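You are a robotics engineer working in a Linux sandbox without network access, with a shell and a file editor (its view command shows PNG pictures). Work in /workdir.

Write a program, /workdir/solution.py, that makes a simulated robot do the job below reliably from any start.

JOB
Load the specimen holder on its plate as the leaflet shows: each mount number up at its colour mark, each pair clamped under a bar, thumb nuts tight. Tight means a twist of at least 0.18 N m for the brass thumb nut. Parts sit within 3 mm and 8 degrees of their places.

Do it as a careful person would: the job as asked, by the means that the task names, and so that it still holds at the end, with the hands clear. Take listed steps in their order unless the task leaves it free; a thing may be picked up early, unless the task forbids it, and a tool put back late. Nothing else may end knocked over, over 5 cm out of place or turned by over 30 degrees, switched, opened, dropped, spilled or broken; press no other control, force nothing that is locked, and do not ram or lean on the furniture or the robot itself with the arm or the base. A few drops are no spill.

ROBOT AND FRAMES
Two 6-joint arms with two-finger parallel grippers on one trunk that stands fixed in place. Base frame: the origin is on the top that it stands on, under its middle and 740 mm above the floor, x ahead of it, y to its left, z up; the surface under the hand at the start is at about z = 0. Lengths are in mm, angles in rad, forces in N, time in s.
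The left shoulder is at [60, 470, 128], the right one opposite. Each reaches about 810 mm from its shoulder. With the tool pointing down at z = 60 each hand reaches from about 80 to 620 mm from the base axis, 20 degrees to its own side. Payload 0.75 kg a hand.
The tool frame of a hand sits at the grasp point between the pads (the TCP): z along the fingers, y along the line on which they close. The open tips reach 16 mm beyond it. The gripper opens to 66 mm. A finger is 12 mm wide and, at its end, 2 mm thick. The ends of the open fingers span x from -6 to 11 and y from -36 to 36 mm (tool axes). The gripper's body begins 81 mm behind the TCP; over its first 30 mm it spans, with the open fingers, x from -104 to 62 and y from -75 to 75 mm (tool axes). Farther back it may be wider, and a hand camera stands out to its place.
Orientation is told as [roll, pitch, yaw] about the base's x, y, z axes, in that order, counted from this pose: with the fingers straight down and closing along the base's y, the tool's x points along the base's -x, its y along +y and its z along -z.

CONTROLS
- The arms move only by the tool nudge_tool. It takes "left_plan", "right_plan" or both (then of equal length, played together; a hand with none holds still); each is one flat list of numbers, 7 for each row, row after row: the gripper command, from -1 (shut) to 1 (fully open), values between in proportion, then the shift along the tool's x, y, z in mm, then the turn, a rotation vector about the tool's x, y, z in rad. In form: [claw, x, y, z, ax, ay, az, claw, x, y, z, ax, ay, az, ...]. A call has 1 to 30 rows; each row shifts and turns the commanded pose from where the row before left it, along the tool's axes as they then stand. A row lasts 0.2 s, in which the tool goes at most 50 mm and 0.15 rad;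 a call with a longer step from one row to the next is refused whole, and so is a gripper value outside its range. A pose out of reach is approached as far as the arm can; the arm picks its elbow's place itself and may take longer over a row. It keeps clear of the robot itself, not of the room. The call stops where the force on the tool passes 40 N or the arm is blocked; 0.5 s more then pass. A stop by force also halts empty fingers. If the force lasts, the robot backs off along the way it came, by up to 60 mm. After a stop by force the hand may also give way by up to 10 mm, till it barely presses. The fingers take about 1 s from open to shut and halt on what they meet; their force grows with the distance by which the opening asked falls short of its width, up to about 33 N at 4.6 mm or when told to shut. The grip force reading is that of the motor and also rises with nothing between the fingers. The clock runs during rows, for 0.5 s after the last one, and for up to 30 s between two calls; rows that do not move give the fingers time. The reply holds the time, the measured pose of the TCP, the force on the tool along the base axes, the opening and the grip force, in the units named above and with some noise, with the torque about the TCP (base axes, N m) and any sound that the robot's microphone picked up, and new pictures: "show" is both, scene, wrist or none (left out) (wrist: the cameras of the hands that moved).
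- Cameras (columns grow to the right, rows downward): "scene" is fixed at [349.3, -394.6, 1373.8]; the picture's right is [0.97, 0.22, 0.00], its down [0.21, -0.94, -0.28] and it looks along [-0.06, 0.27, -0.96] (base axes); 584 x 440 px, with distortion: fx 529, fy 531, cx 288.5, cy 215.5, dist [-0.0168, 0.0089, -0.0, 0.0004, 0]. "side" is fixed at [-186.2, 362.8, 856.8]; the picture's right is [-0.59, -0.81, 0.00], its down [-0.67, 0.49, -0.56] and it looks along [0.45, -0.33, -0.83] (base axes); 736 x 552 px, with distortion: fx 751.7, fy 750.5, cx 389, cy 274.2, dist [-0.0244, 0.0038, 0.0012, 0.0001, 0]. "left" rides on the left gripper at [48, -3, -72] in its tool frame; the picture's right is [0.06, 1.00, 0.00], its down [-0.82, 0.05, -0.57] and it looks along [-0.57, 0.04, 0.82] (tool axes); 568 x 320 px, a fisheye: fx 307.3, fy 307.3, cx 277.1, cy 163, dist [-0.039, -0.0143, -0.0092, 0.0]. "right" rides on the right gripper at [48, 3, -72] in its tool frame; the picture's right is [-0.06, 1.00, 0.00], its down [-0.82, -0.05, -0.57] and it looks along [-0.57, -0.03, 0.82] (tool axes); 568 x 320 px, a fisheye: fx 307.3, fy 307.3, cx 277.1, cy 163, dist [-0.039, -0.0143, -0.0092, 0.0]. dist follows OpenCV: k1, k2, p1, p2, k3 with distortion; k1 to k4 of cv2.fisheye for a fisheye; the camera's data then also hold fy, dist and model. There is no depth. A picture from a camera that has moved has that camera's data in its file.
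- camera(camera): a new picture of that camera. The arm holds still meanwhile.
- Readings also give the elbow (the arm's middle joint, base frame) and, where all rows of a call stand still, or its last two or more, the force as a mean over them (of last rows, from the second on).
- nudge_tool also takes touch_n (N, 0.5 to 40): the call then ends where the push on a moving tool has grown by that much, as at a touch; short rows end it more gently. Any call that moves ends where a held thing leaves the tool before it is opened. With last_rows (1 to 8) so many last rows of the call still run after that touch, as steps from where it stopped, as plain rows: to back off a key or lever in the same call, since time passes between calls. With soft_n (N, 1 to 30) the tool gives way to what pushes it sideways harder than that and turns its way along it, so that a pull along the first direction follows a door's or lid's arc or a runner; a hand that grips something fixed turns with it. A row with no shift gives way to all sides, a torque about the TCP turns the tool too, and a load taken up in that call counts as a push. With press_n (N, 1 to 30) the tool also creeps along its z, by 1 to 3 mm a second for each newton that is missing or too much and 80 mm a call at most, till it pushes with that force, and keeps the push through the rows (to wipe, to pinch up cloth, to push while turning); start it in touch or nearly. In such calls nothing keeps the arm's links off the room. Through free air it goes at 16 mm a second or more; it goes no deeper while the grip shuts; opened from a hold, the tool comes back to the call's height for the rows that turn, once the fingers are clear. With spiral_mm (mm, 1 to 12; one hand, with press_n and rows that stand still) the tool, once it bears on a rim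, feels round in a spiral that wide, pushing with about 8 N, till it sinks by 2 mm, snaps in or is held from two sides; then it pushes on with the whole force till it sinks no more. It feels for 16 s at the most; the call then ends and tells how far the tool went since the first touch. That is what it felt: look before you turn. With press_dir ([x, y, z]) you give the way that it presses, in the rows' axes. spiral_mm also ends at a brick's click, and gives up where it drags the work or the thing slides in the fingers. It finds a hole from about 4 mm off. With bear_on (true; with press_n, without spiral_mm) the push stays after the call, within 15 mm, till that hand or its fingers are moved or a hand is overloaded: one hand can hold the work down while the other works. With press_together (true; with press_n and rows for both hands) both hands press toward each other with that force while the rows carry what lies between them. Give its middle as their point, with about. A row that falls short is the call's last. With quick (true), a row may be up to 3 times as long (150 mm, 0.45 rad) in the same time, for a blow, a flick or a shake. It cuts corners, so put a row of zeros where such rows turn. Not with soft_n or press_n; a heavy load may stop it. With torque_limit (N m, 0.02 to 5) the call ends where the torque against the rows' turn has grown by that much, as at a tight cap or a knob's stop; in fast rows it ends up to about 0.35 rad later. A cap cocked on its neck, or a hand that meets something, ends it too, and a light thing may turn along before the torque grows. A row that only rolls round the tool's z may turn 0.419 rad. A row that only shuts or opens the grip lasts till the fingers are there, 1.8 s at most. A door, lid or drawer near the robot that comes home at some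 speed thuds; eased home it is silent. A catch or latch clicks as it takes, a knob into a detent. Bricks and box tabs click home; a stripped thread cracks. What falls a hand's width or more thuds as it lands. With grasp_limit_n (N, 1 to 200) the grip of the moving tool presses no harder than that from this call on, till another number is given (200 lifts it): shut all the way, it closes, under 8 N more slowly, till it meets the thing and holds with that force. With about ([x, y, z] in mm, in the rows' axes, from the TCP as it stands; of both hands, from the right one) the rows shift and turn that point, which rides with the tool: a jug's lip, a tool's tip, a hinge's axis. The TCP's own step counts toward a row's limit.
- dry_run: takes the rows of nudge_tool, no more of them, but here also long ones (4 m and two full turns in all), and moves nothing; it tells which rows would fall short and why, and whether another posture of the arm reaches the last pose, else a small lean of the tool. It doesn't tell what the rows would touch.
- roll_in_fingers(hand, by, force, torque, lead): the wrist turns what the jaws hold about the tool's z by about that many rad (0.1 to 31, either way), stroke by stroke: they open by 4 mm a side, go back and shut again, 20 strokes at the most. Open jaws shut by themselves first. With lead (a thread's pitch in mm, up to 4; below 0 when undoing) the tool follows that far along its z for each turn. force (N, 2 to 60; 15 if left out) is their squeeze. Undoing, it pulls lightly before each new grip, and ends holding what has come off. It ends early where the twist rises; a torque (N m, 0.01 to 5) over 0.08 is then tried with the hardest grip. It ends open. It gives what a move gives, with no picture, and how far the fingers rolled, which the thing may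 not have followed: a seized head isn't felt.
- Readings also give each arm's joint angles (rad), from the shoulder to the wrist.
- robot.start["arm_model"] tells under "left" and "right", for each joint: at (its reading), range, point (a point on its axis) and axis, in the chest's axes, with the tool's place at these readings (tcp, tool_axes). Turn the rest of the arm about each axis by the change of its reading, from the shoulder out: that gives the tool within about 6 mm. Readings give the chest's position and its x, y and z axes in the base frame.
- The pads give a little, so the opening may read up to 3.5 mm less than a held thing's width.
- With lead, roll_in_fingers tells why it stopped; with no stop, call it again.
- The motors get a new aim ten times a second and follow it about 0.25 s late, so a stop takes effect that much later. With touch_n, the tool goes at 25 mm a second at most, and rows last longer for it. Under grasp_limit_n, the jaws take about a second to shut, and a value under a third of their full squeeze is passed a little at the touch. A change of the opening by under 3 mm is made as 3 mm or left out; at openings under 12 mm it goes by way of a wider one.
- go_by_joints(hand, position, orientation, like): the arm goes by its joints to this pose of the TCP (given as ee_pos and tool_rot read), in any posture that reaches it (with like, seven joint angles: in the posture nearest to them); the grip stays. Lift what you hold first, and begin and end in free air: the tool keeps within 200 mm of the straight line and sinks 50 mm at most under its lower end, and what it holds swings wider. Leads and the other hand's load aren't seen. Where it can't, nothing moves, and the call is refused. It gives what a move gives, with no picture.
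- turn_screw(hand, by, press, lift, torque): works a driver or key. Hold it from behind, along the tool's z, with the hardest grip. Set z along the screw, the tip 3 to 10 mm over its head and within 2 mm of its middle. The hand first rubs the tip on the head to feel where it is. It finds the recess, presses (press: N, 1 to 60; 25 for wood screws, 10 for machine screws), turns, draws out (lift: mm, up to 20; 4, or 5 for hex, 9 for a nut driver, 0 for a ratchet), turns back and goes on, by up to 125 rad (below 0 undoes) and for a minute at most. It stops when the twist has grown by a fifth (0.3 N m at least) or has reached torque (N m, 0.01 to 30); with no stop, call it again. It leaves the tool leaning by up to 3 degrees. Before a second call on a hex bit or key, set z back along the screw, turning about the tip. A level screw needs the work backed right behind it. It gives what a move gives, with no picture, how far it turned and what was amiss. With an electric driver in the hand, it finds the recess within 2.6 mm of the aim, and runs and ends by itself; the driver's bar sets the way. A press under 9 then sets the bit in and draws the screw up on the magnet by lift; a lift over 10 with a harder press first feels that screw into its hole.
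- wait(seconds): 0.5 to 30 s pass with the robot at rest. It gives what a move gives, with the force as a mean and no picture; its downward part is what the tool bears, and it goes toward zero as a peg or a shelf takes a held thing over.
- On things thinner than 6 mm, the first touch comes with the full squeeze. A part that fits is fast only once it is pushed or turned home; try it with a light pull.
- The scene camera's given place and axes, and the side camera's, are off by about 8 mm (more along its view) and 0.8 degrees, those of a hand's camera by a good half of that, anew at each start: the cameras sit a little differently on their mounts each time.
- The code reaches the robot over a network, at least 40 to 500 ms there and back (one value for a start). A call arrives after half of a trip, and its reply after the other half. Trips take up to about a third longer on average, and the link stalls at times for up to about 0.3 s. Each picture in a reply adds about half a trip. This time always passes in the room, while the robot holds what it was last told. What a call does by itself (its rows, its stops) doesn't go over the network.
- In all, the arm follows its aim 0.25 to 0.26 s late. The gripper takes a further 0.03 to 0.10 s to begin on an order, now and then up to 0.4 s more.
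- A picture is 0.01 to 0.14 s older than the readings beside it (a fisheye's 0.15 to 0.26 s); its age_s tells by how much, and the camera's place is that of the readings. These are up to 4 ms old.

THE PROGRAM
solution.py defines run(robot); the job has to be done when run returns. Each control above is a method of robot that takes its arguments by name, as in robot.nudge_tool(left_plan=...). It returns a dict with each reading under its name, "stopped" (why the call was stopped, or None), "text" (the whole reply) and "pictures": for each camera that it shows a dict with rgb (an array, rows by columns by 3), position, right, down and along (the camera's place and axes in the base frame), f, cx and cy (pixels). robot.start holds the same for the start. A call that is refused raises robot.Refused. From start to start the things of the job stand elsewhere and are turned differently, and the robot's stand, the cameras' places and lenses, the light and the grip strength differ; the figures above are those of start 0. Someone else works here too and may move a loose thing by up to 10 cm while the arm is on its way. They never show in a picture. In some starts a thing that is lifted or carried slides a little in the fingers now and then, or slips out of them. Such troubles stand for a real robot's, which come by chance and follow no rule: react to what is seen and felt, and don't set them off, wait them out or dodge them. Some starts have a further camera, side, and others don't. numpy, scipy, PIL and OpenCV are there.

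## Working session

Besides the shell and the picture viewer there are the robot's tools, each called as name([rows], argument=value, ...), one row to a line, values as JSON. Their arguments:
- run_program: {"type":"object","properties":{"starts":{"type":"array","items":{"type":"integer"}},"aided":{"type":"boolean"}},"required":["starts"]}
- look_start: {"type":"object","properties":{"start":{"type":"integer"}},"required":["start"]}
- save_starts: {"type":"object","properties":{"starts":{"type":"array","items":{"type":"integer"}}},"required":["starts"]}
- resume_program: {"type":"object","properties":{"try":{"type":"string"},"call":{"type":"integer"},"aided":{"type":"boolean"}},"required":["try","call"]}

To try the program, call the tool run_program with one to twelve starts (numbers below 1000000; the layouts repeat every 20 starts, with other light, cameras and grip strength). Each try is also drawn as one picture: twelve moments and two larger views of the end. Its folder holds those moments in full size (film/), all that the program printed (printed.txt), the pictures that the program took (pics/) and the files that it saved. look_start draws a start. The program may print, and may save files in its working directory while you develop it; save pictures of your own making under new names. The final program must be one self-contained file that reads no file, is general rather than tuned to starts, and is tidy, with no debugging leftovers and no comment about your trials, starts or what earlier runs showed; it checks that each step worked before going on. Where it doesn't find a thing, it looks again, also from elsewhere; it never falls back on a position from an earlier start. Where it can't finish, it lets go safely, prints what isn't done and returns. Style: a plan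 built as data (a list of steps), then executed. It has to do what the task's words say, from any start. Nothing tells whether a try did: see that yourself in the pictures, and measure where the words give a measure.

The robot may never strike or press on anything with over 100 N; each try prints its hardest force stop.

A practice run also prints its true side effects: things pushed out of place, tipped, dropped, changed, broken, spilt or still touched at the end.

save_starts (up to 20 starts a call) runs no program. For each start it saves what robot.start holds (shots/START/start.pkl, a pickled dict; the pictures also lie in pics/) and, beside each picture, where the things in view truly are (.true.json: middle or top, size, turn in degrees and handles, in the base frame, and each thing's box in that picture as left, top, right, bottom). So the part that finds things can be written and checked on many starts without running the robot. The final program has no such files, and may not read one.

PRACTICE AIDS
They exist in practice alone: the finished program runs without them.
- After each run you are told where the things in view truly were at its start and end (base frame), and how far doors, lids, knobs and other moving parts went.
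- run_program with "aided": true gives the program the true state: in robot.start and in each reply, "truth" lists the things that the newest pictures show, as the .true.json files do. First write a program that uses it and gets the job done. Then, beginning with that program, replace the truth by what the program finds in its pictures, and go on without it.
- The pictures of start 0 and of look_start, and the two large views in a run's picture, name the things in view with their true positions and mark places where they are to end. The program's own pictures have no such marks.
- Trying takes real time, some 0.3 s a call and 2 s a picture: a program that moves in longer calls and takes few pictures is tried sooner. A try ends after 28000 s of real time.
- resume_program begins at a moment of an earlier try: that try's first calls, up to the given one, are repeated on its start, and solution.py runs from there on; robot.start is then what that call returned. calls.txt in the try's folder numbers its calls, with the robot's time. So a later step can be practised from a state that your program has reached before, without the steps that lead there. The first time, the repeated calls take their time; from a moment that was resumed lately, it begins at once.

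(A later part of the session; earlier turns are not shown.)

View /workdir/runs/047_start6006/film.png

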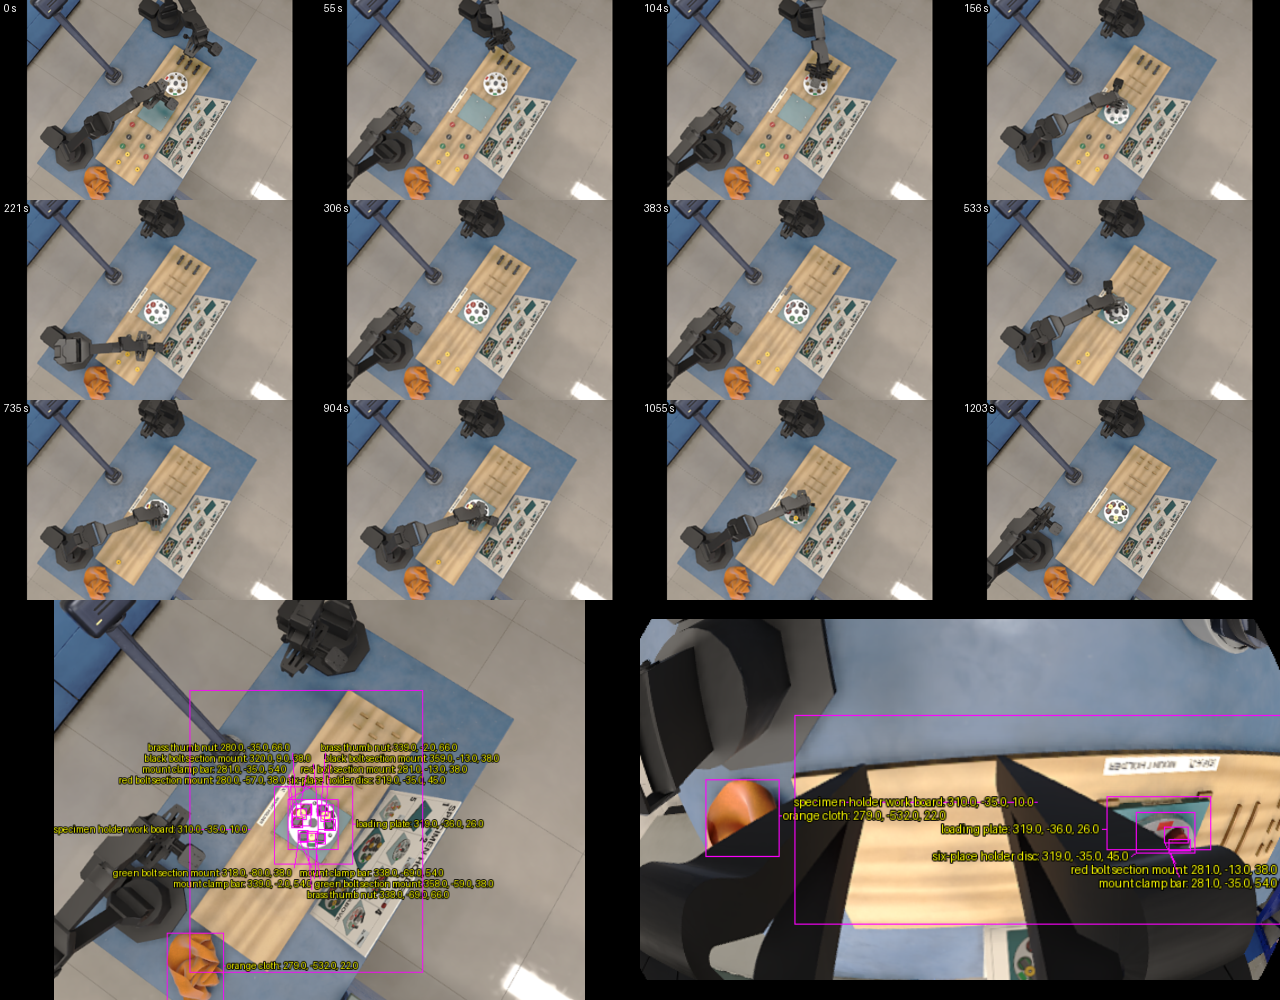

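```bash
cd /workdir && cat > m47.py <<'E'
import glob, cv2, numpy as np
ims=[]
for d in sorted(glob.glob('runs/047_*')):
    fs=sorted([f for f in glob.glob(d+'/pics/*.png') if 'left' in f or 'right' in f], key=lambda f:int(f.split('/')[-1].split('_')[0]))
    im=cv2.imread(fs[-1]); cv2.putText(im,d[-4:]+' '+fs[-1].split('/')[-1],(5,15),0,0.5,(0,255,255),1); ims.append(im)
while len(ims)%3: ims.append(np.zeros_like(ims[0]))
cv2.imwrite('v/m47.png',np.vstack([np.hstack(ims[i:i+3]) for i in range(0,len(ims),3)]))
E
python3 m47.py; sed -n '/^PLAN/,/^]/p' solution.py; sed -n '/^def run/,$p' solution.py
```

```text
PLAN = [Step('disc onto the pins', 'put', ('disc', 'steel'), pose(Z * PLATE_TOP))]
PLAN += [Step(f'{c} mount {i + 1} into its pocket', 'put', ('mount', c), pose(p + Z * (LEDGE + 11)))
         for c in MARKS for i, p in enumerate(POCKETS[c])]
PLAN += [Step(f'bar over the {c} pair', 'put', ('bar', 'black'), flat(p + Z * (LEDGE + 27), MARKS[c] + np.pi / 2))
         for c, p in STUDS.items()]
PLAN += [Step(f'nut {what} over the {c} pair', action, ('nut', 'brass'), pose(p + Z * (LEDGE + 39.5)))
         for c, p in STUDS.items() for action, what in (('put', 'onto the stud'), ('tighten', 'tight'))]


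def is_upright(part):
    return tilt_of(part.T) < 9 * DEG


def is_askew(hold):
    return tilt_of(hold) < 159 * DEG


def by_its_faces(hold):
    """Whether it is a hold on a bar that stood on its narrow side."""
    return abs(hold[1, 2]) > 0.7


def width_of(part, hold):
    return 10 if by_its_faces(hold) else HANDLING[part.kind].width


class Job(Station):

    def __init__(self, robot):
        super().__init__(robot)
        self.done = {}  # the names of the steps that are done, with their parts

    # -- choosing how to move a part

    def strain(self, arm, T, part, width, stroke, spare=0, wrist=0.0):
        """How awkward it is for the hand to take or leave a part at this pose; infinite if it cannot.

        Each finger needs room for its stroke. With spare, the part may also sit in them a little other than planned.
        """
        stretch = max(arm.stretch(T), arm.stretch(shifted(T, Z * 45)))
        if T[2, 2] > -0.6 or stretch > 0.99 - 0.015 * spare:
            return np.inf
        hand = hand_points(width + 2 * stroke, stroke)
        P = apply(T, hand)
        room = self.room(P, part)
        q = arm.joints_for(T, 0.99) if room.min() > 1.2 * spare - 0.2 else None
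        if q is None or not (arm.reaches(shifted(T, Z * 65), q) and arm.reaches(T @ HOVER, q)):
            return np.inf
        by_leaflet = LEAFLET.distance(np.vstack([P, apply(T @ HOVER, hand)])).min()
        if by_leaflet < 4 or q[2] > 2.68 or abs(q[3]) > 1.3 or q[4] < 0.6:
            return np.inf
        overhang = 0.04 * (AROUND.distance(P) < 4) @ np.maximum(1, -30 - hand[:, 2])
        crowding = np.sum(np.maximum(0, 7 - room) ** 2) + 0.3 * max(0, 22 - by_leaflet) ** 2 + overhang
        bending = 2 * (arm.links.roll_sense * q[5] - wrist) ** 2 + 20 * q[3] ** 2 + 200 * max(0, 0.9 - q[4]) ** 2
        return crowding + bending + 30 * (1 + T[2, 2]) + 800 * max(0, stretch - 0.94)

    def grasps(self, arm, part, leans):
        """The ways for an arm to take a part, the best first: strain, tool pose in the part's frame, lean."""
        how, ways, top = HANDLING[part.kind], [], np.eye(4)
        if part.kind == 'bar' and abs(part.T[2, 1]) > 0.7:
            top = pose(R=rot(-X * np.copysign(np.pi / 2, part.T[2, 1]))) @ pose(3 * Z)
        grips = [(x, z, shallow) for shallow in (0, 2, 4) for x, z in ((0, 0), *how.makeshifts)]
        for lean, turn in itertools.product(leans, range(0, 360, how.grips)):
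            for x, z, shallow in (grip for grip in grips if not (is_upright(part) and grip[1])):
                grasp = top @ hand_pose((x, 0, how.grip + z), turn * DEG, lean * DEG) @ pose(-PAD - Z * shallow)
                T = part.T @ grasp
                if abs(T[2, 1]) > (0.72 if part.kind == 'bar' else 0.5) or T[2, 2] > -0.6 or arm.stretch(T) > 1:
                    break
                strain = self.strain(arm, T, part, width_of(part, inv(grasp)), 6, spare=1)
                if strain < np.inf:
                    strain += 150 * sum(alike(T, tried, 20, 35) for tried in arm.in_vain)
                    ways.append((strain + 100 * T[2, 1] ** 2 + 3 * abs(lean) + 4 * abs(x) + 40 * shallow, grasp, lean))
                    break
        return sorted(ways, key=lambda way: way[0])

    def placing(self, arm, part, hold, seat, period, tips=(0,), **terms):
        """The least strain of leaving a part at a seat, and the part's pose for it in the seat's frame.

        It may be turned by any multiple of the period, and tipped by one of the given angles: so little that it
        falls upright or, as a last resort, onto its side and facing so that it can be taken anew.
        """
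        best, foot, width = (np.inf, None), HANDLING[part.kind].foot, width_of(part, hold)
        for tip in tips:
            tipped, lying = part.at(pose(R=rot((X if by_its_faces(hold) else hold[1, :3]) * tip * DEG))), abs(tip) > 45
            tipped.T[2, 3] = -foot - tipped.points[:, 2].min()
            risk = 3 * abs(wrap(tip, 90)) + 300 * lying
            if risk < best[0] and apply(tipped.T @ inv(hold), hand_points(width))[:, 2].min() > -foot - 3:
                for turn in range(0, 360, period):
                    offset = flat((0, 0, 0), turn * DEG) @ tipped.T
                    strain = risk + self.strain(arm, seat @ offset @ inv(hold), part, width, 4, **terms)
                    if lying and strain < best[0]:
                        strain += self.slant(arm, part, seat @ offset)
                    best = min(best, (strain, offset), key=lambda b: b[0])
        return best

    def slant(self, arm, part, T):
        """The strain of taking a part that lies on its side at T, with the hand leaning toward its top."""
        top = np.arctan2(T[1, 2], T[0, 2])
        hands = [hand_pose(T[:3, 3], top + turn, lean * DEG) @ pose(-PAD) for turn, lean in ((0, 40), (np.pi, -40))]
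        return min(self.strain(arm, hand, part, HANDLING[part.kind].width, 6) for hand in hands)

    def free_spots(self, part):
        """Upright poses at which a part may be left for the while, the nearest first."""
        foot, things = HANDLING[part.kind].foot, [t for t in self.loose if t is not part]
        spots = [flat((x, y, BOARD_TOP + foot), np.pi / 2)
                 for x in (-111, -65, -20, 25, 70) for y in range(-360, 361, 20)
                 if x < -100 or y < -120 or 250 < y < 290 and part.kind != 'bar']
        spots = [T for T in spots + [flat((0, 195, RACK_TOP + foot))] * (part.kind == 'disc')
                 if BARE.clearance(part.at(T).points) > -1 and BARE.carries(part.at(T).points, T[:3, 3], 1)
                 and all(t.distance(part.at(T).points).min() > (8 if part.kind == 'disc' else 22) for t in things)]
        return sorted(spots, key=lambda T: np.linalg.norm(T[:3, 3] - part.p))

    def stopover(self, arm, part, hold, takers=(), bound=np.inf):
        """The least strain, under the bound, of leaving a part where one of the takers reaches it; and the spot."""
        best, askew, tried = (bound, None), is_askew(hold), 0
        for spot in self.free_spots(part):
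            over = hand_pose(spot[:3, 3] + Z * 60)
            stretch = min((other.stretch(over) for other in takers if not askew), default=0)
            cost = np.linalg.norm(spot[:3, 3] - part.p) / 12 + 900 * max(0, stretch - 0.93)
            may_roll_off = askew and part.kind != 'bar' and (spot[0, 3] < -100 or spot[1, 3] < -345)
            if stretch < 0.97 and cost < best[0] and not may_roll_off and tried < 4:
                cost += self.leaving(arm, part, hold, spot, spare=1)[0]
                best, tried = min(best, (cost, spot), key=lambda b: b[0]), tried + (cost < np.inf)
        return best

    def leaving(self, arm, part, hold, spot, **terms):
        """As placing, for a spot on the board; there the finger tips may touch down first."""
        tips = (-44, 44) if by_its_faces(hold) else TIPS if is_askew(hold) else (0,)
        return self.placing(arm, part, hold, shifted(spot, 3 * Z), HANDLING[part.kind].grips, tips, **terms)

    def takers(self, part, seat):
        """The arms that can put an upright part into a seat."""
        how = HANDLING[part.kind]
        return [arm for arm in self.arms.values()
                if self.placing(arm, part, STRAIGHT[part.kind], seat, min(how.turns, how.grips), spare=1)[0] < np.inf]

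    def choose(self, parts, seat, daring=False):
        """The part, arm and grasp to go on with, and a spot on the way if it cannot go straight to its seat; or None.

        With daring, which is tried last, even a part that stands upright may be taken at any lean.
        """
        ways = []
        for part, arm in itertools.product(parts, self.arms.values()):
            how = HANDLING[part.kind]
            grasps = self.grasps(arm, part, how.leans if is_upright(part) and not daring else range(-180, 180, 10))
            if how.turns == how.grips == 15:  # round: its turn in the hand does not matter at the seat
                grasps = {lean: (strain, grasp, lean) for strain, grasp, lean in reversed(grasps)}.values()
            extra = 100 * max(0, 0.7 - part.score) + 500 * part.doubted + 5 * (arm.side not in self.busy)
            ways += [(strain + extra, part, arm, grasp, lean) for strain, grasp, lean in grasps]
        ways.sort(key=lambda way: way[0])
        best, choice = np.inf, None
        for strain, part, arm, grasp, lean in ways:
            if strain < best and abs(lean) <= max(how.leans):
                strain += self.placing(arm, part, inv(grasp), seat, how.turns, spare=1)[0]
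                if strain < best:
                    best, choice = strain, (part, arm, grasp, None)
        takers = {part: [] if choice else self.takers(part, seat) for part in parts}
        for strain, part, arm, grasp, lean in ways:
            if strain < best and takers[part]:
                cost, spot = self.stopover(arm, part, inv(grasp), takers[part], best - strain)
                if spot is not None:
                    best, choice = strain + cost, (part, arm, grasp, spot)
        return choice if choice or daring else self.choose(parts, seat, daring=True)

    # -- taking and leaving

    def pick(self, arm, part, grasp):
        """Takes a part, unless a close look shows it other than it seemed."""
        width, seemed = width_of(part, inv(grasp)), part.T
        for attempt in range(2):
            arm.grip = width + 12
            self.travel(arm, seemed @ grasp @ HOVER)
            self.look(arm)
            if attempt or part in self.in_view or part not in self.loose:
                break
            self.search(part.p, lambda: part in self.in_view or part not in self.loose)
        T = part.T @ grasp
        if part not in self.loose or not alike(part.T, seemed, 8, 10) or self.strain(arm, T, part, width, 6) == np.inf:
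            return False
        arm.move(T @ pose(-Z * 18), T @ pose(-Z * 4), pace=10)
        if not alike(arm.tool, T @ pose(-Z * 4), 10, 4):
            raise Trouble('something is in the way of the hand')
        arm.settle(T, 1.3)
        arm.set_grip(0)
        self.forget(part)
        if not -5 < arm.opening - width < 2:
            raise Trouble('the fingers did not close on it')
        self.held, self.hold = part, inv(arm.tool) @ part.T
        self.hold[1, 3] -= apply(self.hold @ grasp, PAD)[1]
        return True

    def carry(self, arm, T):
        """Takes the held part to a pose and looks from there."""
        self.travel(arm, T @ inv(self.hold))
        self.check_grip(arm)
        return self.look(arm)

    def check_grip(self, arm):
        if arm.opening < width_of(self.held, self.hold) - 6:
            self.lost, self.held = self.held.at(arm.tool @ self.hold), None
            raise Trouble('it slipped out of the fingers')

    def let_go(self, arm, width):
        """Opens the fingers as far as there is room, and draws the hand back."""
        roomy = self.room(apply(arm.tool, hand_points(width + 12))).min() > 1.5
        arm.set_grip(width + (12 if roomy else 7))
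        arm.retreat()

    def set_down(self, arm, spot):
        """Leaves the held part at a free spot."""
        part = self.held
        for attempt in range(2):
            offset = self.leaving(arm, part, self.hold, spot)[1]
            if offset is None or any(t.distance(part.at(spot).points).min() < 6 for t in self.loose):
                raise Trouble('there is no room to put it down')
            if attempt == 0:
                self.carry(arm, shifted(spot @ offset, Z * 22))
        for height in (8, 3, -1.5):
            lag = self.lower(arm, spot @ offset, height, 0.5 * (height > 0))
            self.check_grip(arm)
            if lag > 6:
                raise Trouble('something is in the way')
        part.T = arm.tool @ self.hold
        part.T = squared(part.at(pose(part.p, (spot @ offset)[:3, :3])))
        part.T, self.held = shifted(part.T, -Z * BARE.clearance(part.points)), None
        self.loose.append(part)
        self.let_go(arm, width_of(part, self.hold))
        self.look(arm)

    def prod(self, part):
        """Pushes with shut fingers on the upper rim of a mount that is wedged aslant, and tells if it could."""
        if part.kind != 'mount' or lies_flat(part):
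            return False
        normal = part.T[:3, 2] * np.sign(part.T[2, 2])
        rim = part.p + 11 * normal + 8 * unit(Z - normal * normal[2])
        push = -unit(unit(normal * (1, 1, 0)) + 0.6 * Z)
        ways = [(arm, [hand_pose(rim + push * way, yaw * DEG) @ pose(-TIP * Z) for way in (-14, 5, 16)])
                for arm in self.arms.values() for yaw in range(0, 360, 30)]
        strains = [sum(self.strain(arm, T, part, 0, 0) for T in poses) for arm, poses in ways]
        if min(strains) == np.inf:
            return False
        arm, poses = ways[np.argmin(strains)]
        arm.set_grip(0)
        self.travel(arm, shifted(poses[0], 25 * Z))
        arm.settle(poses[0], 1.5)
        self.forget(part)
        self.lost = part
        arm.move(*poses[1:], pace=4, trust=0)
        arm.retreat()
        return True

    def fetch(self, step):
        """Gets a part for this step into a hand that can put it in its seat."""
        for _ in range(10):
            parts, seat = self.find(step.sort), self.host().T @ step.seat
            on_plate = [part for part in parts if np.abs(part.p[:2]).max() < PLATE_HALF]  # these are in the way
            choice = self.choose(on_plate, seat)
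            if choice is None and any(map(self.prod, on_plate)):
                continue
            choice = choice or self.choose(parts, seat)
            if choice is None:
                for part in parts:
                    part.doubted = True
                break
            part, arm, grasp, spot = choice
            arm.in_vain.append(part.T @ grasp)
            if self.pick(arm, part, grasp):
                arm.in_vain.pop()
                if spot is None:
                    return arm
                self.set_down(arm, spot)
        raise Trouble('it cannot be got hold of')

    # -- putting parts in

    def host(self):
        """What the next part goes onto."""
        return self.placed[0] if self.placed else BOARD

    def sight_host(self, view):
        """The pose of what the next part goes onto, as this view shows it."""
        seen = self.host().at(self.host().T)
        match = align(view, seen, self.others(self.host()), spread(1.5, np.array([0.4, 0.4, 1])))
        return seen.T if match.share > 0.5 and match.hits > 40 else self.host().T

    def line_up(self, arm, step):
        """Brings the held part close over its seat, and tells where that is."""
        part, how = self.held, HANDLING[self.held.kind]
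        seat = self.host().T @ step.seat
        nearly_home = shifted(seat, 2 * Z)  # from there it may be left to sink by itself
        offset = self.placing(arm, part, self.hold, nearly_home, how.turns, wrist=-SWING * (part.kind == 'nut'))[1]
        if offset is None:
            raise Trouble('the hand has no room at its seat')
        above = max(how.entry + 12, PLATE_TOP + STUD_TOP + 16 + how.foot - seat[2, 3] if self.placed else 0)
        view = self.carry(arm, shifted(seat @ offset, Z * above))
        for _ in range(3):
            goal = self.sight_host(view) @ step.seat @ offset
            if np.linalg.norm(self.miss(arm, goal)[:2]) < 3 and self.miss(arm, goal)[2] < how.entry + 15:
                break
            arm.settle(shifted(goal, Z * self.miss(arm, goal)[2]) @ inv(self.hold), 2.5)
            arm.move(shifted(goal, Z * (how.entry + 11)) @ inv(self.hold), pace=10)
            view = self.look(arm)
        return goal

    def miss(self, arm, goal):
        return gap(arm.tool @ self.hold, goal)

    def lower(self, arm, goal, height, trust=0.0):
        """Takes the held part to that height over the goal, and tells by how much it stays higher."""
        arm.move(shifted(goal, Z * height) @ inv(self.hold), pace=5, trust=trust)
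        return self.miss(arm, goal)[2] - height

    def approach(self, arm, goal):
        """Lowers the held part to just over the mouth of its seat, in steps that each correct the one before."""
        entry = HANDLING[self.held.kind].entry
        for height in (8, 5.5, 3.5, 2.5, 2):
            if self.lower(arm, goal, entry + height, 0.5) > 4 + height:
                raise Trouble('something is in the way at its seat')
            if height < 4 and np.linalg.norm(self.miss(arm, goal)[:2]) < 0.8:
                break

    def slide_in(self, arm, goal):
        """Slides the held part into its seat, with a wiggle where it catches, and tells if it got home."""
        entry = HANDLING[self.held.kind].entry
        for height in (entry - 5, -4):
            lag = self.lower(arm, goal, height)
            for radius in (2, 3.5, 5):
                if lag < (3 if height > 0 else 5.5):
                    break
                arm.wiggle(radius)
                lag = self.miss(arm, goal)[2] - height
            if lag > (3.5 if height > 0 else 6.5):
                return False
        return True

    def start_thread(self, arm, goal):
        """Sets the held nut on its stud and gives it a first turn, and tells if it came down far enough for that."""
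        if self.lower(arm, goal, HANDLING['nut'].entry - 2.5) > 5:
            return False
        arm.roll(SWING)
        return True

    def insert(self, step):
        """Gets a part and leaves it in its seat; tells which arm and part it was."""
        arm = self.fetch(step)
        kind = self.held.kind
        for _ in range(4):
            goal = self.line_up(arm, step)
            self.approach(arm, goal)
            if self.start_thread(arm, goal) if kind == 'nut' else self.slide_in(arm, goal):
                part, self.held = self.held, None
                return arm, part
            arm.move(shifted(arm.tool, Z * (HANDLING[kind].entry + 14 - self.miss(arm, goal)[2])), pace=8)
        raise Trouble('it does not go into its seat')

    def put(self, step):
        """Puts a part into its seat and makes sure that it sits there."""
        kind = step.sort[0]
        place = self.host().T @ shifted(step.seat, Z * STARTED * (kind == 'nut'))
        caught = [t for t in self.find(step.sort) if kind == 'nut' and np.linalg.norm(t.p - place[:3, 3]) < 9]
        arm, part = (self.arms[min(self.busy)], caught[0]) if caught else self.insert(step)
        part.T = place
        self.placed.append(part)
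        if caught:  # the thread may hold it, so it is not lifted off again
            self.loose.remove(part)
        else:
            self.let_go(arm, HANDLING[kind].width)
        if not self.confirm(arm, part):
            self.placed.remove(part)
            self.lost = part
            raise Trouble('it is not at its place')
        return part

    def sits(self, view, part):
        """Where the view shows a placed part, if that is at its place."""
        others = self.others(part)
        place = part.T if part.kind == 'disc' else self.sight_host(view) @ inv(self.host().T) @ part.T
        seen = part.at(place)
        match = align(view, seen, others, spread(2, np.array([2, 2, 5])))
        off = gap(seen.T, place)
        there = np.linalg.norm(off[:2]) < 2.5 and abs(off[2]) < 4.5 and np.linalg.norm(off[3:]) < 6.5 * DEG
        looks_right = match.quality > 0.5 and has_colour(view, seen, others) and not is_reversed(view, seen, others)
        return seen.T if there and looks_right else None

    def confirm(self, arm, part):
        """Whether a placed part is at its place, by looks from other sides if need be."""
        for yaw in (None, 0, -90, 90):
            if yaw is None or self.visit(arm, gaze(part.p, 70, yaw * DEG)):
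                seen = self.sits(self.look(arm), part)
                if seen is not None:
                    part.T = flat((*seen[:2, 3], PLATE_TOP), yaw_of(seen)) if part.kind == 'disc' else part.T
                    return True
        return False

    # -- tightening

    def regrip(self, arm, nut, spot, wrist):
        """Opens the fingers round a nut, winds the wrist back so far and takes the nut again at a spot of the pads."""
        how = HANDLING['nut']
        arm.set_grip(how.width + 9)
        around = lambda spot: hand_pose(nut + Z * how.grip, yaw_of(arm.tool) + np.pi) @ pose(-spot)
        if np.linalg.norm(gap(around(ON_AXIS), arm.tool)[:2]) > 3:
            arm.move(around(ON_AXIS), pace=8)
        arm.roll(wrist)
        T = around(spot)
        arm.move(T, pace=8)
        arm.settle(T, 1.3)
        arm.set_grip(0)
        if not -4 < arm.opening - how.width < 2:
            raise Trouble('the fingers did not close on the nut')

    def run_down(self, arm, free):
        """Turns the gripped nut as far as the wrist goes, and tells if it came to a stop before that.

        The twists of the nut running free are gathered in free, as the wrist's own friction.
        """
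        twist = 0.0
        for _ in range(60):
            arm.roll(min(arm.wrist + (0.1 if twist > SEATED else 0.41), SWING))
            twist = arm.twist - np.median(free)
            free += [arm.twist] * bool(twist < SEATED)
            if twist > FIRM or arm.wrist > SWING - 0.1:
                return twist > FIRM
        raise Trouble('the wrist does not turn')

    def wrench(self, arm, friction):
        """Twists the gripped nut till the pads have slid over a whole ridge of it or wander; tells the most twist."""
        twists, start = [], arm.tool
        while len(twists) < 9 and np.linalg.norm(gap(arm.tool, start)[:2]) < 2.5:
            arm.roll(arm.wrist + (0.08 if twists else 0.16))
            twists.append(arm.twist - friction)
            if max(twists) > max(AMPLE, twists[-1]):
                break
        return max(twists)

    def tighten(self, step):
        """Turns a nut down stroke by stroke, then takes it anew and twists it till it has proved tight."""
        seat = self.host().T @ step.seat
        nut = min(self.placed, key=lambda part: np.linalg.norm(part.p - seat[:3, 3]))
        ways = [(*self.placing(arm, nut, STRAIGHT['nut'], seat, 15, wrist=-SWING), arm) for arm in self.arms.values()]
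        _, offset, arm = min(ways, key=lambda way: way[0] + 20 * (way[2].side not in self.busy))
        if offset is None:
            raise Trouble('the hand has no room at the nut')
        arm.grip = HANDLING['nut'].width + 9
        self.travel(arm, shifted(nut.T @ offset, 32 * Z) @ inv(STRAIGHT['nut']))
        there = (self.sight_host(self.look(arm)) @ step.seat)[:3, 3]
        arm.settle(shifted(arm.tool, (there - apply(arm.tool, PAD)) * (1, 1, 0)), 2)
        free, peaks, seated = [0.03], [], False
        for _ in range(22):
            # Hard strokes meet the ridges differently each time, and from opposite sides lest the board creeps.
            wrist = -SWING + seated * (RIDGE * (0.38 * len(peaks) % 1) + np.pi * (len(peaks) % 2))
            self.regrip(arm, there + Z * (nut.p[2] - seat[2, 3]), MID_PAD if seated else ON_AXIS, wrist)
            if seated:
                peaks.append(self.wrench(arm, np.median(free)))
                seated = max(peaks[-2:]) > FIRM
            else:
                seated = self.run_down(arm, free)
            nut.T = shifted(nut.T, -Z * min(PITCH * (arm.wrist - wrist) / (2 * np.pi), nut.p[2] - seat[2, 3]))
            if sum(peak > AMPLE for peak in peaks) > 2 or sum(peak > FIRM for peak in peaks) > 7:
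                break
        self.let_go(arm, HANDLING['nut'].width)
        if max(peaks, default=0) < TIGHT:
            raise Trouble('the nut does not get tight')
        nut.T = seat
        if not self.confirm(arm, nut):
            raise Trouble('the nut is not down on its bar')
        return nut

    # -- the whole job

    def recover(self):
        """Frees the hand after trouble: it draws back, and puts down what it still holds."""
        for arm in [self.arms[side] for side in self.busy]:
            arm.back_off(arm.grip if self.held or arm.opening < 5 else min(OPEN, arm.opening + 9))
            for _ in range(3):
                if self.held:
                    with suppress(Trouble):
                        self.check_grip(arm)
                        self.held.T = arm.tool @ self.hold
                        spot = self.stopover(arm, self.held, self.hold)[1]
                        if spot is not None:
                            self.set_down(arm, spot)
            if self.held:
                self.abandon(arm)

    def abandon(self, arm):
        """Lowers the held part onto whatever is under it, and leaves it there."""
        part, self.held = self.held, None
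        with suppress(Trouble):
            for _ in range(60):
                goal = shifted(arm.tool, -4 * Z)
                arm.move(goal, trust=0)
                if arm.tool[2, 3] > goal[2, 3] + 3:
                    break
        self.lost = part.at(arm.tool @ self.hold)
        arm.back_off(width_of(part, self.hold) + 9)

    def to_do(self):
        return [step for step in PLAN if step.name not in self.done]

    def run(self):
        failures = Counter()
        try:
            self.get_bearings()
            while self.to_do() and failures[self.to_do()[0]] < 4:
                step = self.to_do()[0]
                try:
                    self.done[step.name] = getattr(self, step.action)(step)
                    self.start_afresh()
                except Trouble as trouble:
                    print(f'{step.name}: {trouble}')
                    failures[step] += 1
                    self.recover()
        except Trouble as trouble:
            print(trouble)
        for side in sorted(self.busy):
            with suppress(Trouble):
                self.park(self.arms[side])
        for step in self.to_do():
            print('Not done:', step.name)


def run(robot):
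    Job(robot).run()
def run(robot):
    Job(robot).run()
```

View /workdir/v/m47.png

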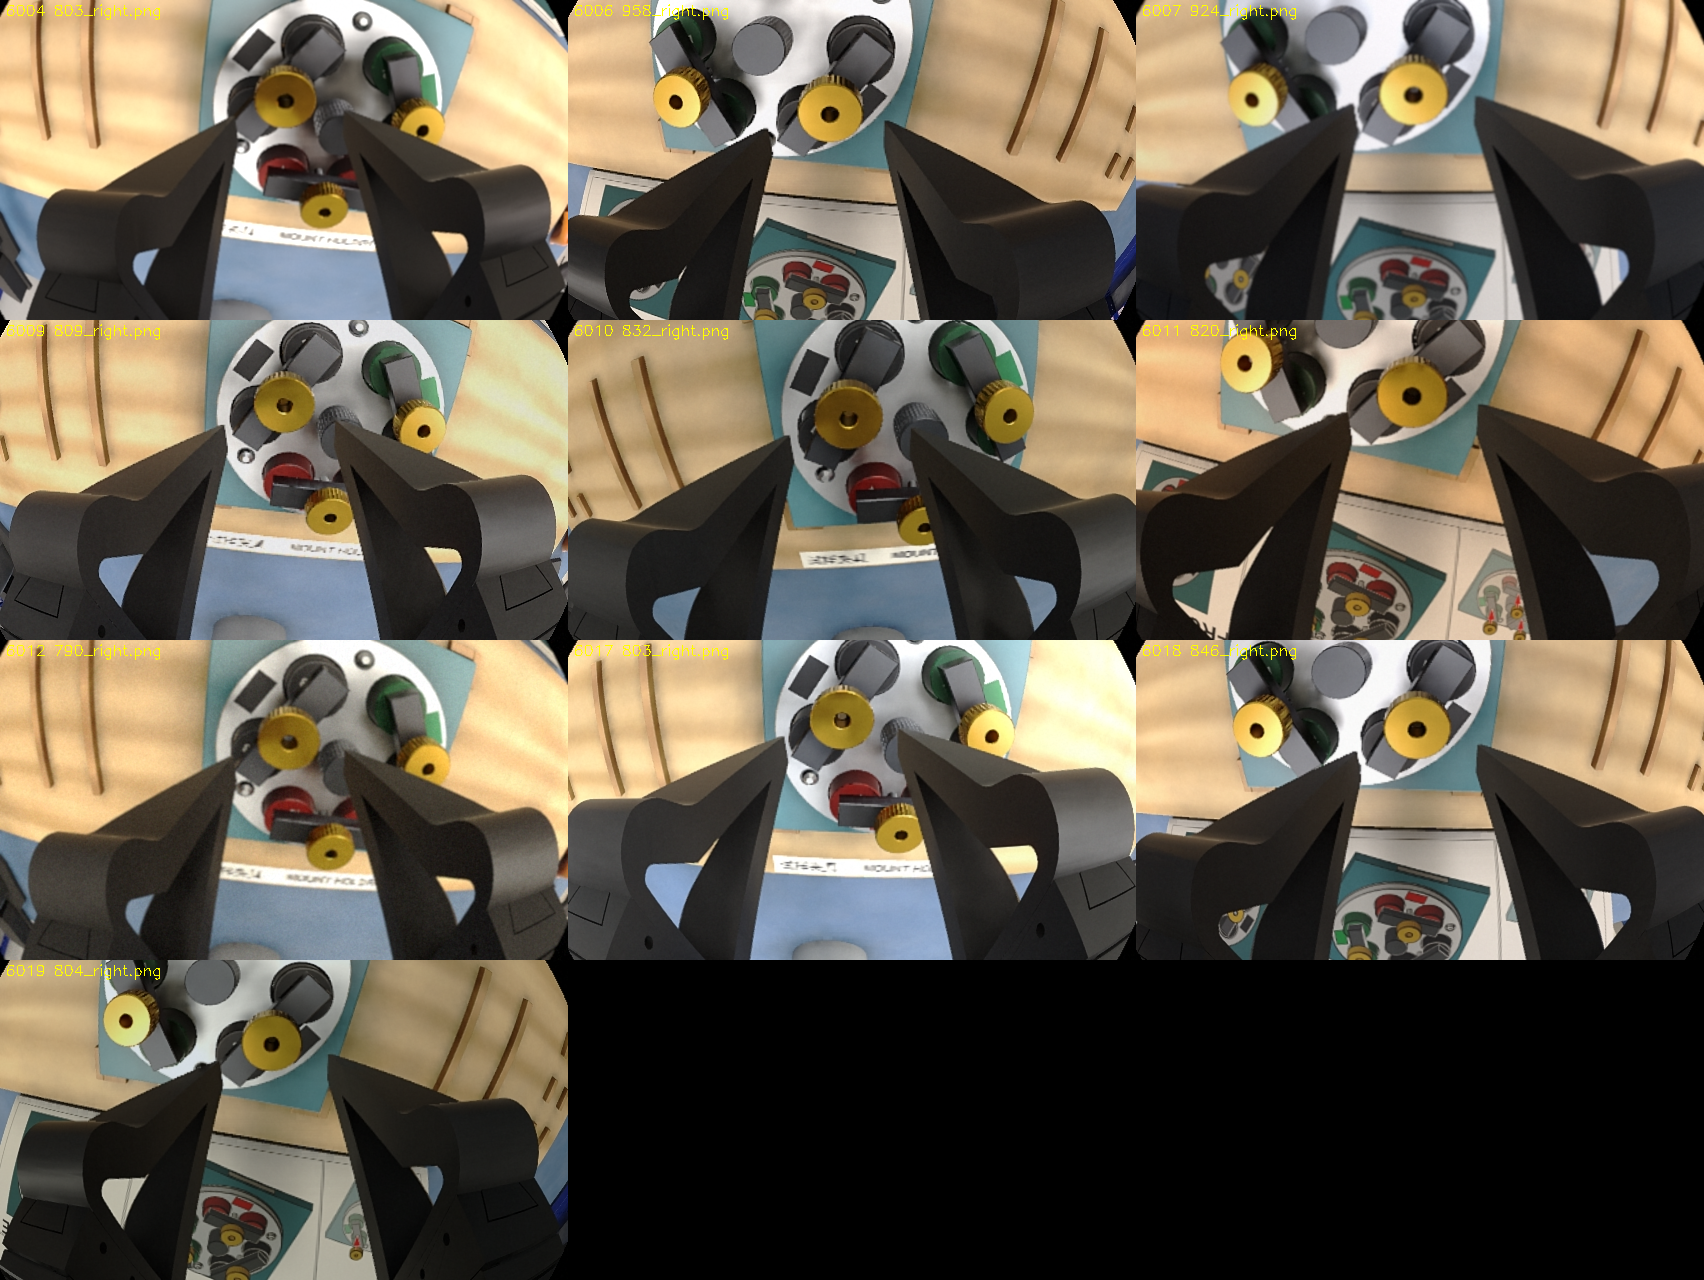

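```bash
cd /workdir && grep -n "TIGHT\b" solution.py | head -3; for d in runs/047_start6004 runs/047_start6006; do ls $d/pics/*.png | sed 's/.*\///; s/.png//' | sort -n | tr '\n' ' '; echo; done
```

```text
1456:SEATED, FIRM, TIGHT, AMPLE = 0.08, 0.13, 0.18, 0.24  # twists of a nut, N m
1929:        if max(peaks, default=0) < TIGHT:
000_left 000_right 000_scene 000_side 004_left 005_left 008_left 009_left 011_left 014_left 017_left 020_left 022_left 025_left 029_right 030_right 033_right 034_right 036_right 039_right 041_right 044_right 046_right 049_right 053_left 062_left 066_left 076_left 080_right 086_right 090_right 100_right 104_right 111_right 114_right 125_right 128_right 133_right 137_right 145_right 148_right 153_right 157_right 165_right 168_right 173_right 177_right 186_right 189_right 194_right 197_right 208_right 213_left 219_left 228_left 231_left 236_left 243_left 246_right 252_right 260_right 264_left 269_left 277_left 281_right 287_right 290_right 299_right 304_right 461_right 464_right 470_right 479_right 483_right 638_right 640_right 646_right 655_right 659_right 803_right 
000_left 000_right 000_scene 000_side 004_left 005_left 008_left 009_left 011_left 014_left 017_left 020_left 022_left 025_left 029_right 030_right 033_right 034_right 036_right 039_right 041_right 044_right 046_right 049_right 053_left 059_left 069_left 073_right 079_right 083_right 092_right 094_right 101_right 105_right 114_right 116_right 122_right 125_right 136_right 138_right 144_right 147_right 158_right 160_right 166_right 169_right 179_right 182_right 187_right 190_right 199_right 204_left 210_left 218_left 220_left 226_left 232_left 236_right 246_left 249_right 255_right 263_right 266_left 272_left 280_left 284_right 290_right 294_right 303_right 308_right 483_right 486_right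 493_right 501_right 505_right 727_right 729_right 737_right 745_right 749_right 958_right 
```

```bash
cd /workdir && cat > m47b.py <<'E'
import glob, cv2, numpy as np
ims=[]
for d in sorted(glob.glob('runs/047_*')):
    n=lambda f:int(f.split('/')[-1].split('_')[0])
    fs=sorted([f for f in glob.glob(d+'/pics/*.png') if 'left' in f or 'right' in f], key=n)
    i=next(i for i,f in enumerate(fs) if 'left' in f and n(f)>150)
    im=cv2.imread(fs[i-1])[0:260,110:460]; im=cv2.resize(im,None,fx=1.4,fy=1.4,interpolation=cv2.INTER_CUBIC)
    cv2.putText(im,d[-4:]+' '+fs[i-1].split('/')[-1],(5,15),0,0.5,(0,255,255),1); ims.append(im)
while len(ims)%4: ims.append(np.zeros_like(ims[0]))
cv2.imwrite('v/m47b.png',np.vstack([np.hstack(ims[i:i+4]) for i in range(0,len(ims),4)]))
E
python3 m47b.py
```

```text
(no output)
```

View /workdir/v/m47b.png

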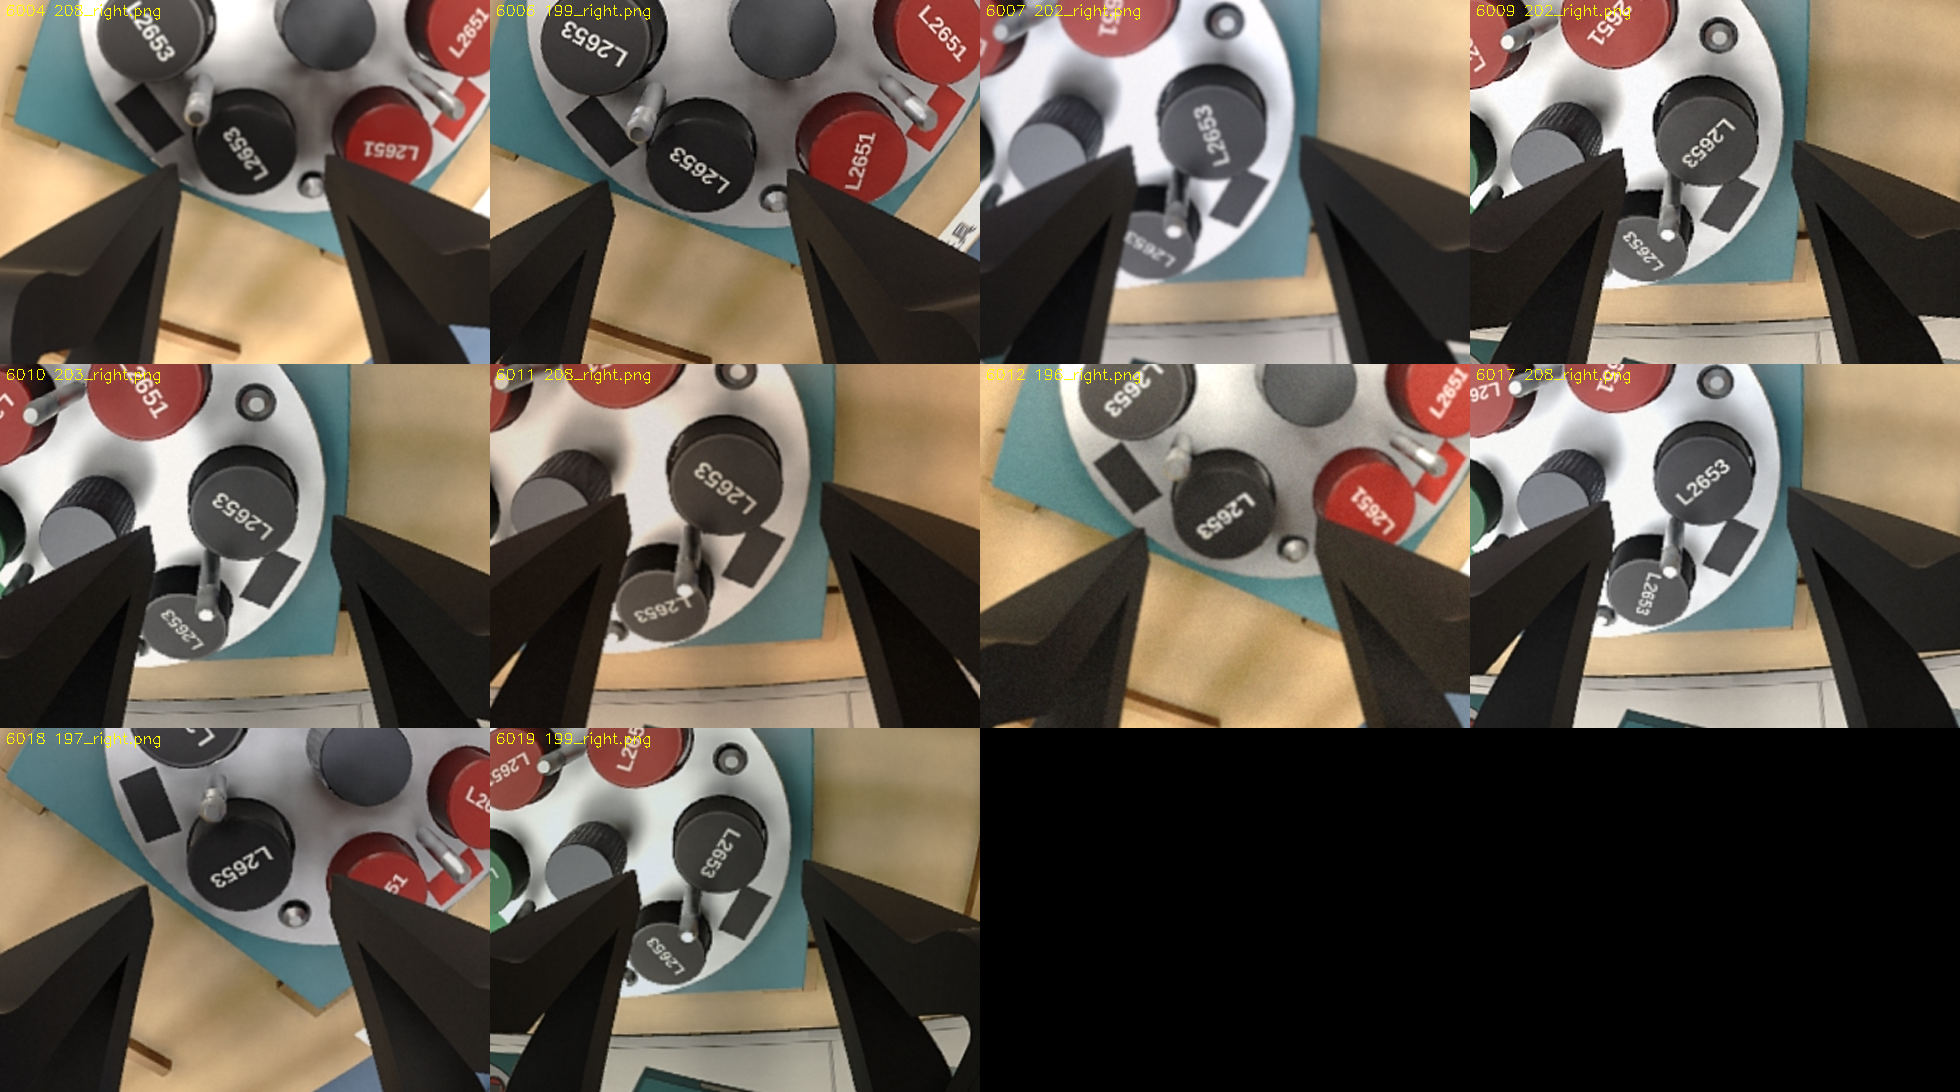

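```bash
cd /workdir && sed 's/fs\[i-1\]/fs[i-9]/g; s/m47b/m47c/; s/\[0:260,110:460\]/[0:280,70:500]/; s/1\.4/1.1/g' m47b.py > m47c.py && python3 m47c.py; grep -nE "open\(|pickle|truth|#dev|np\.load|imwrite|imread" solution.py; python3 -m py_compile solution.py && echo compiles
```

```text
compiles
```

View /workdir/v/m47c.png

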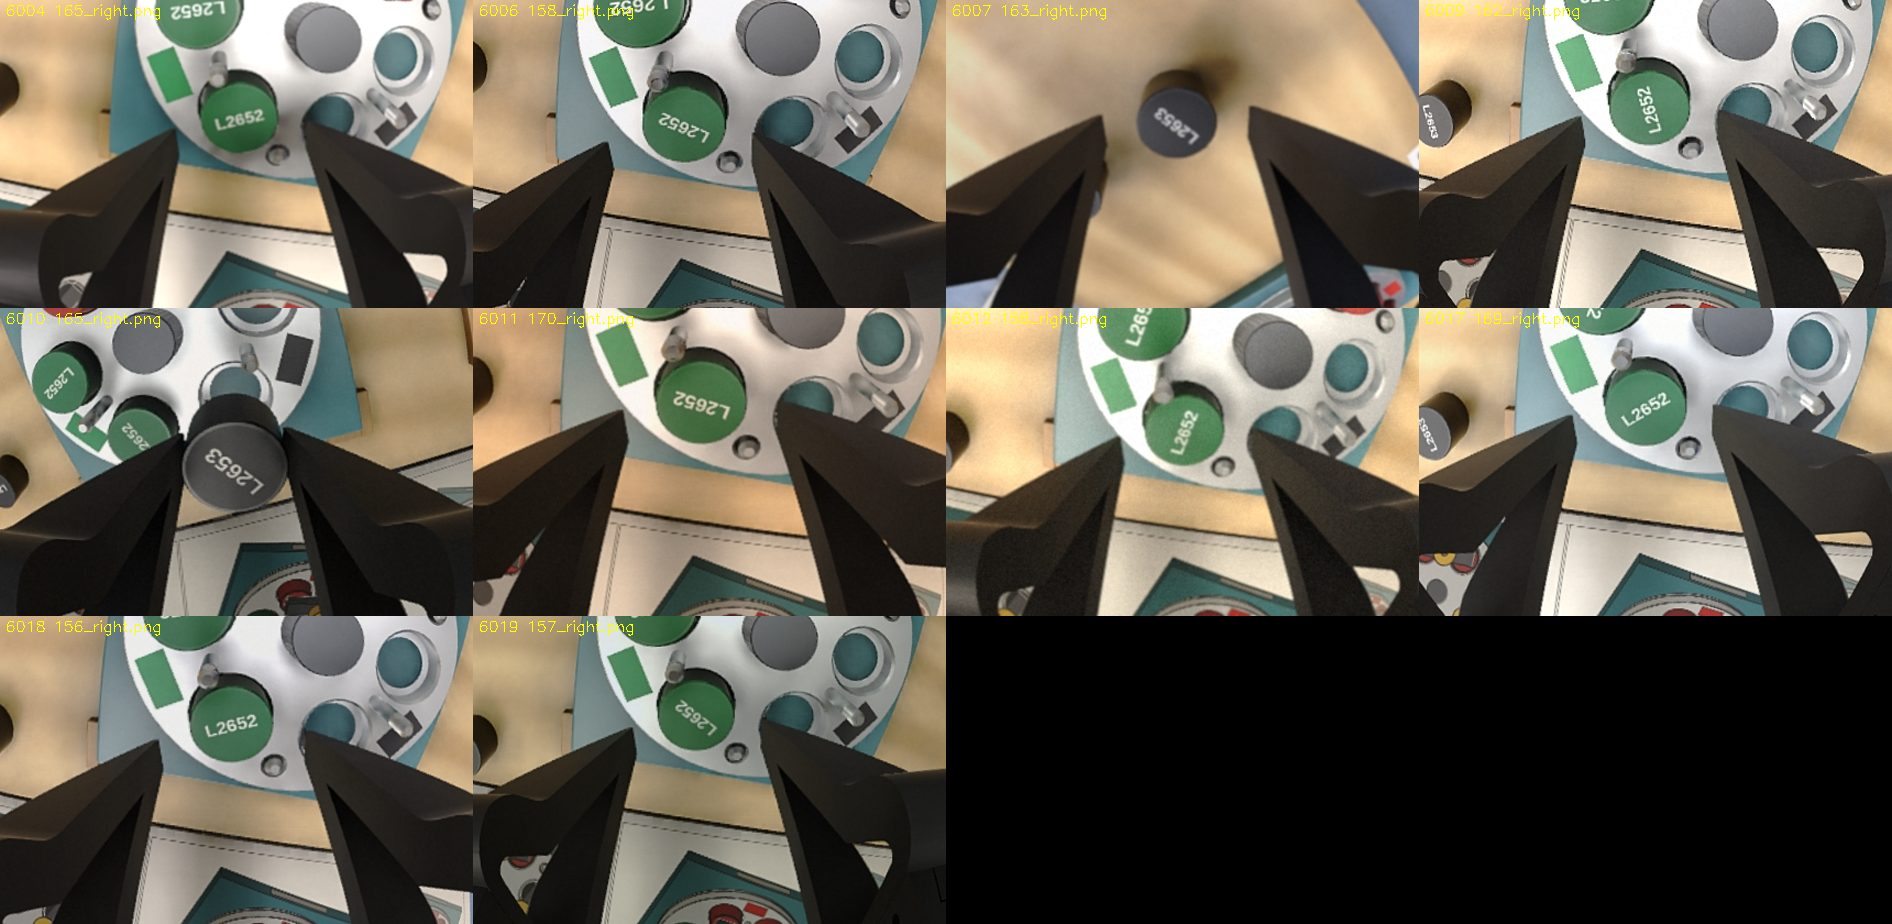

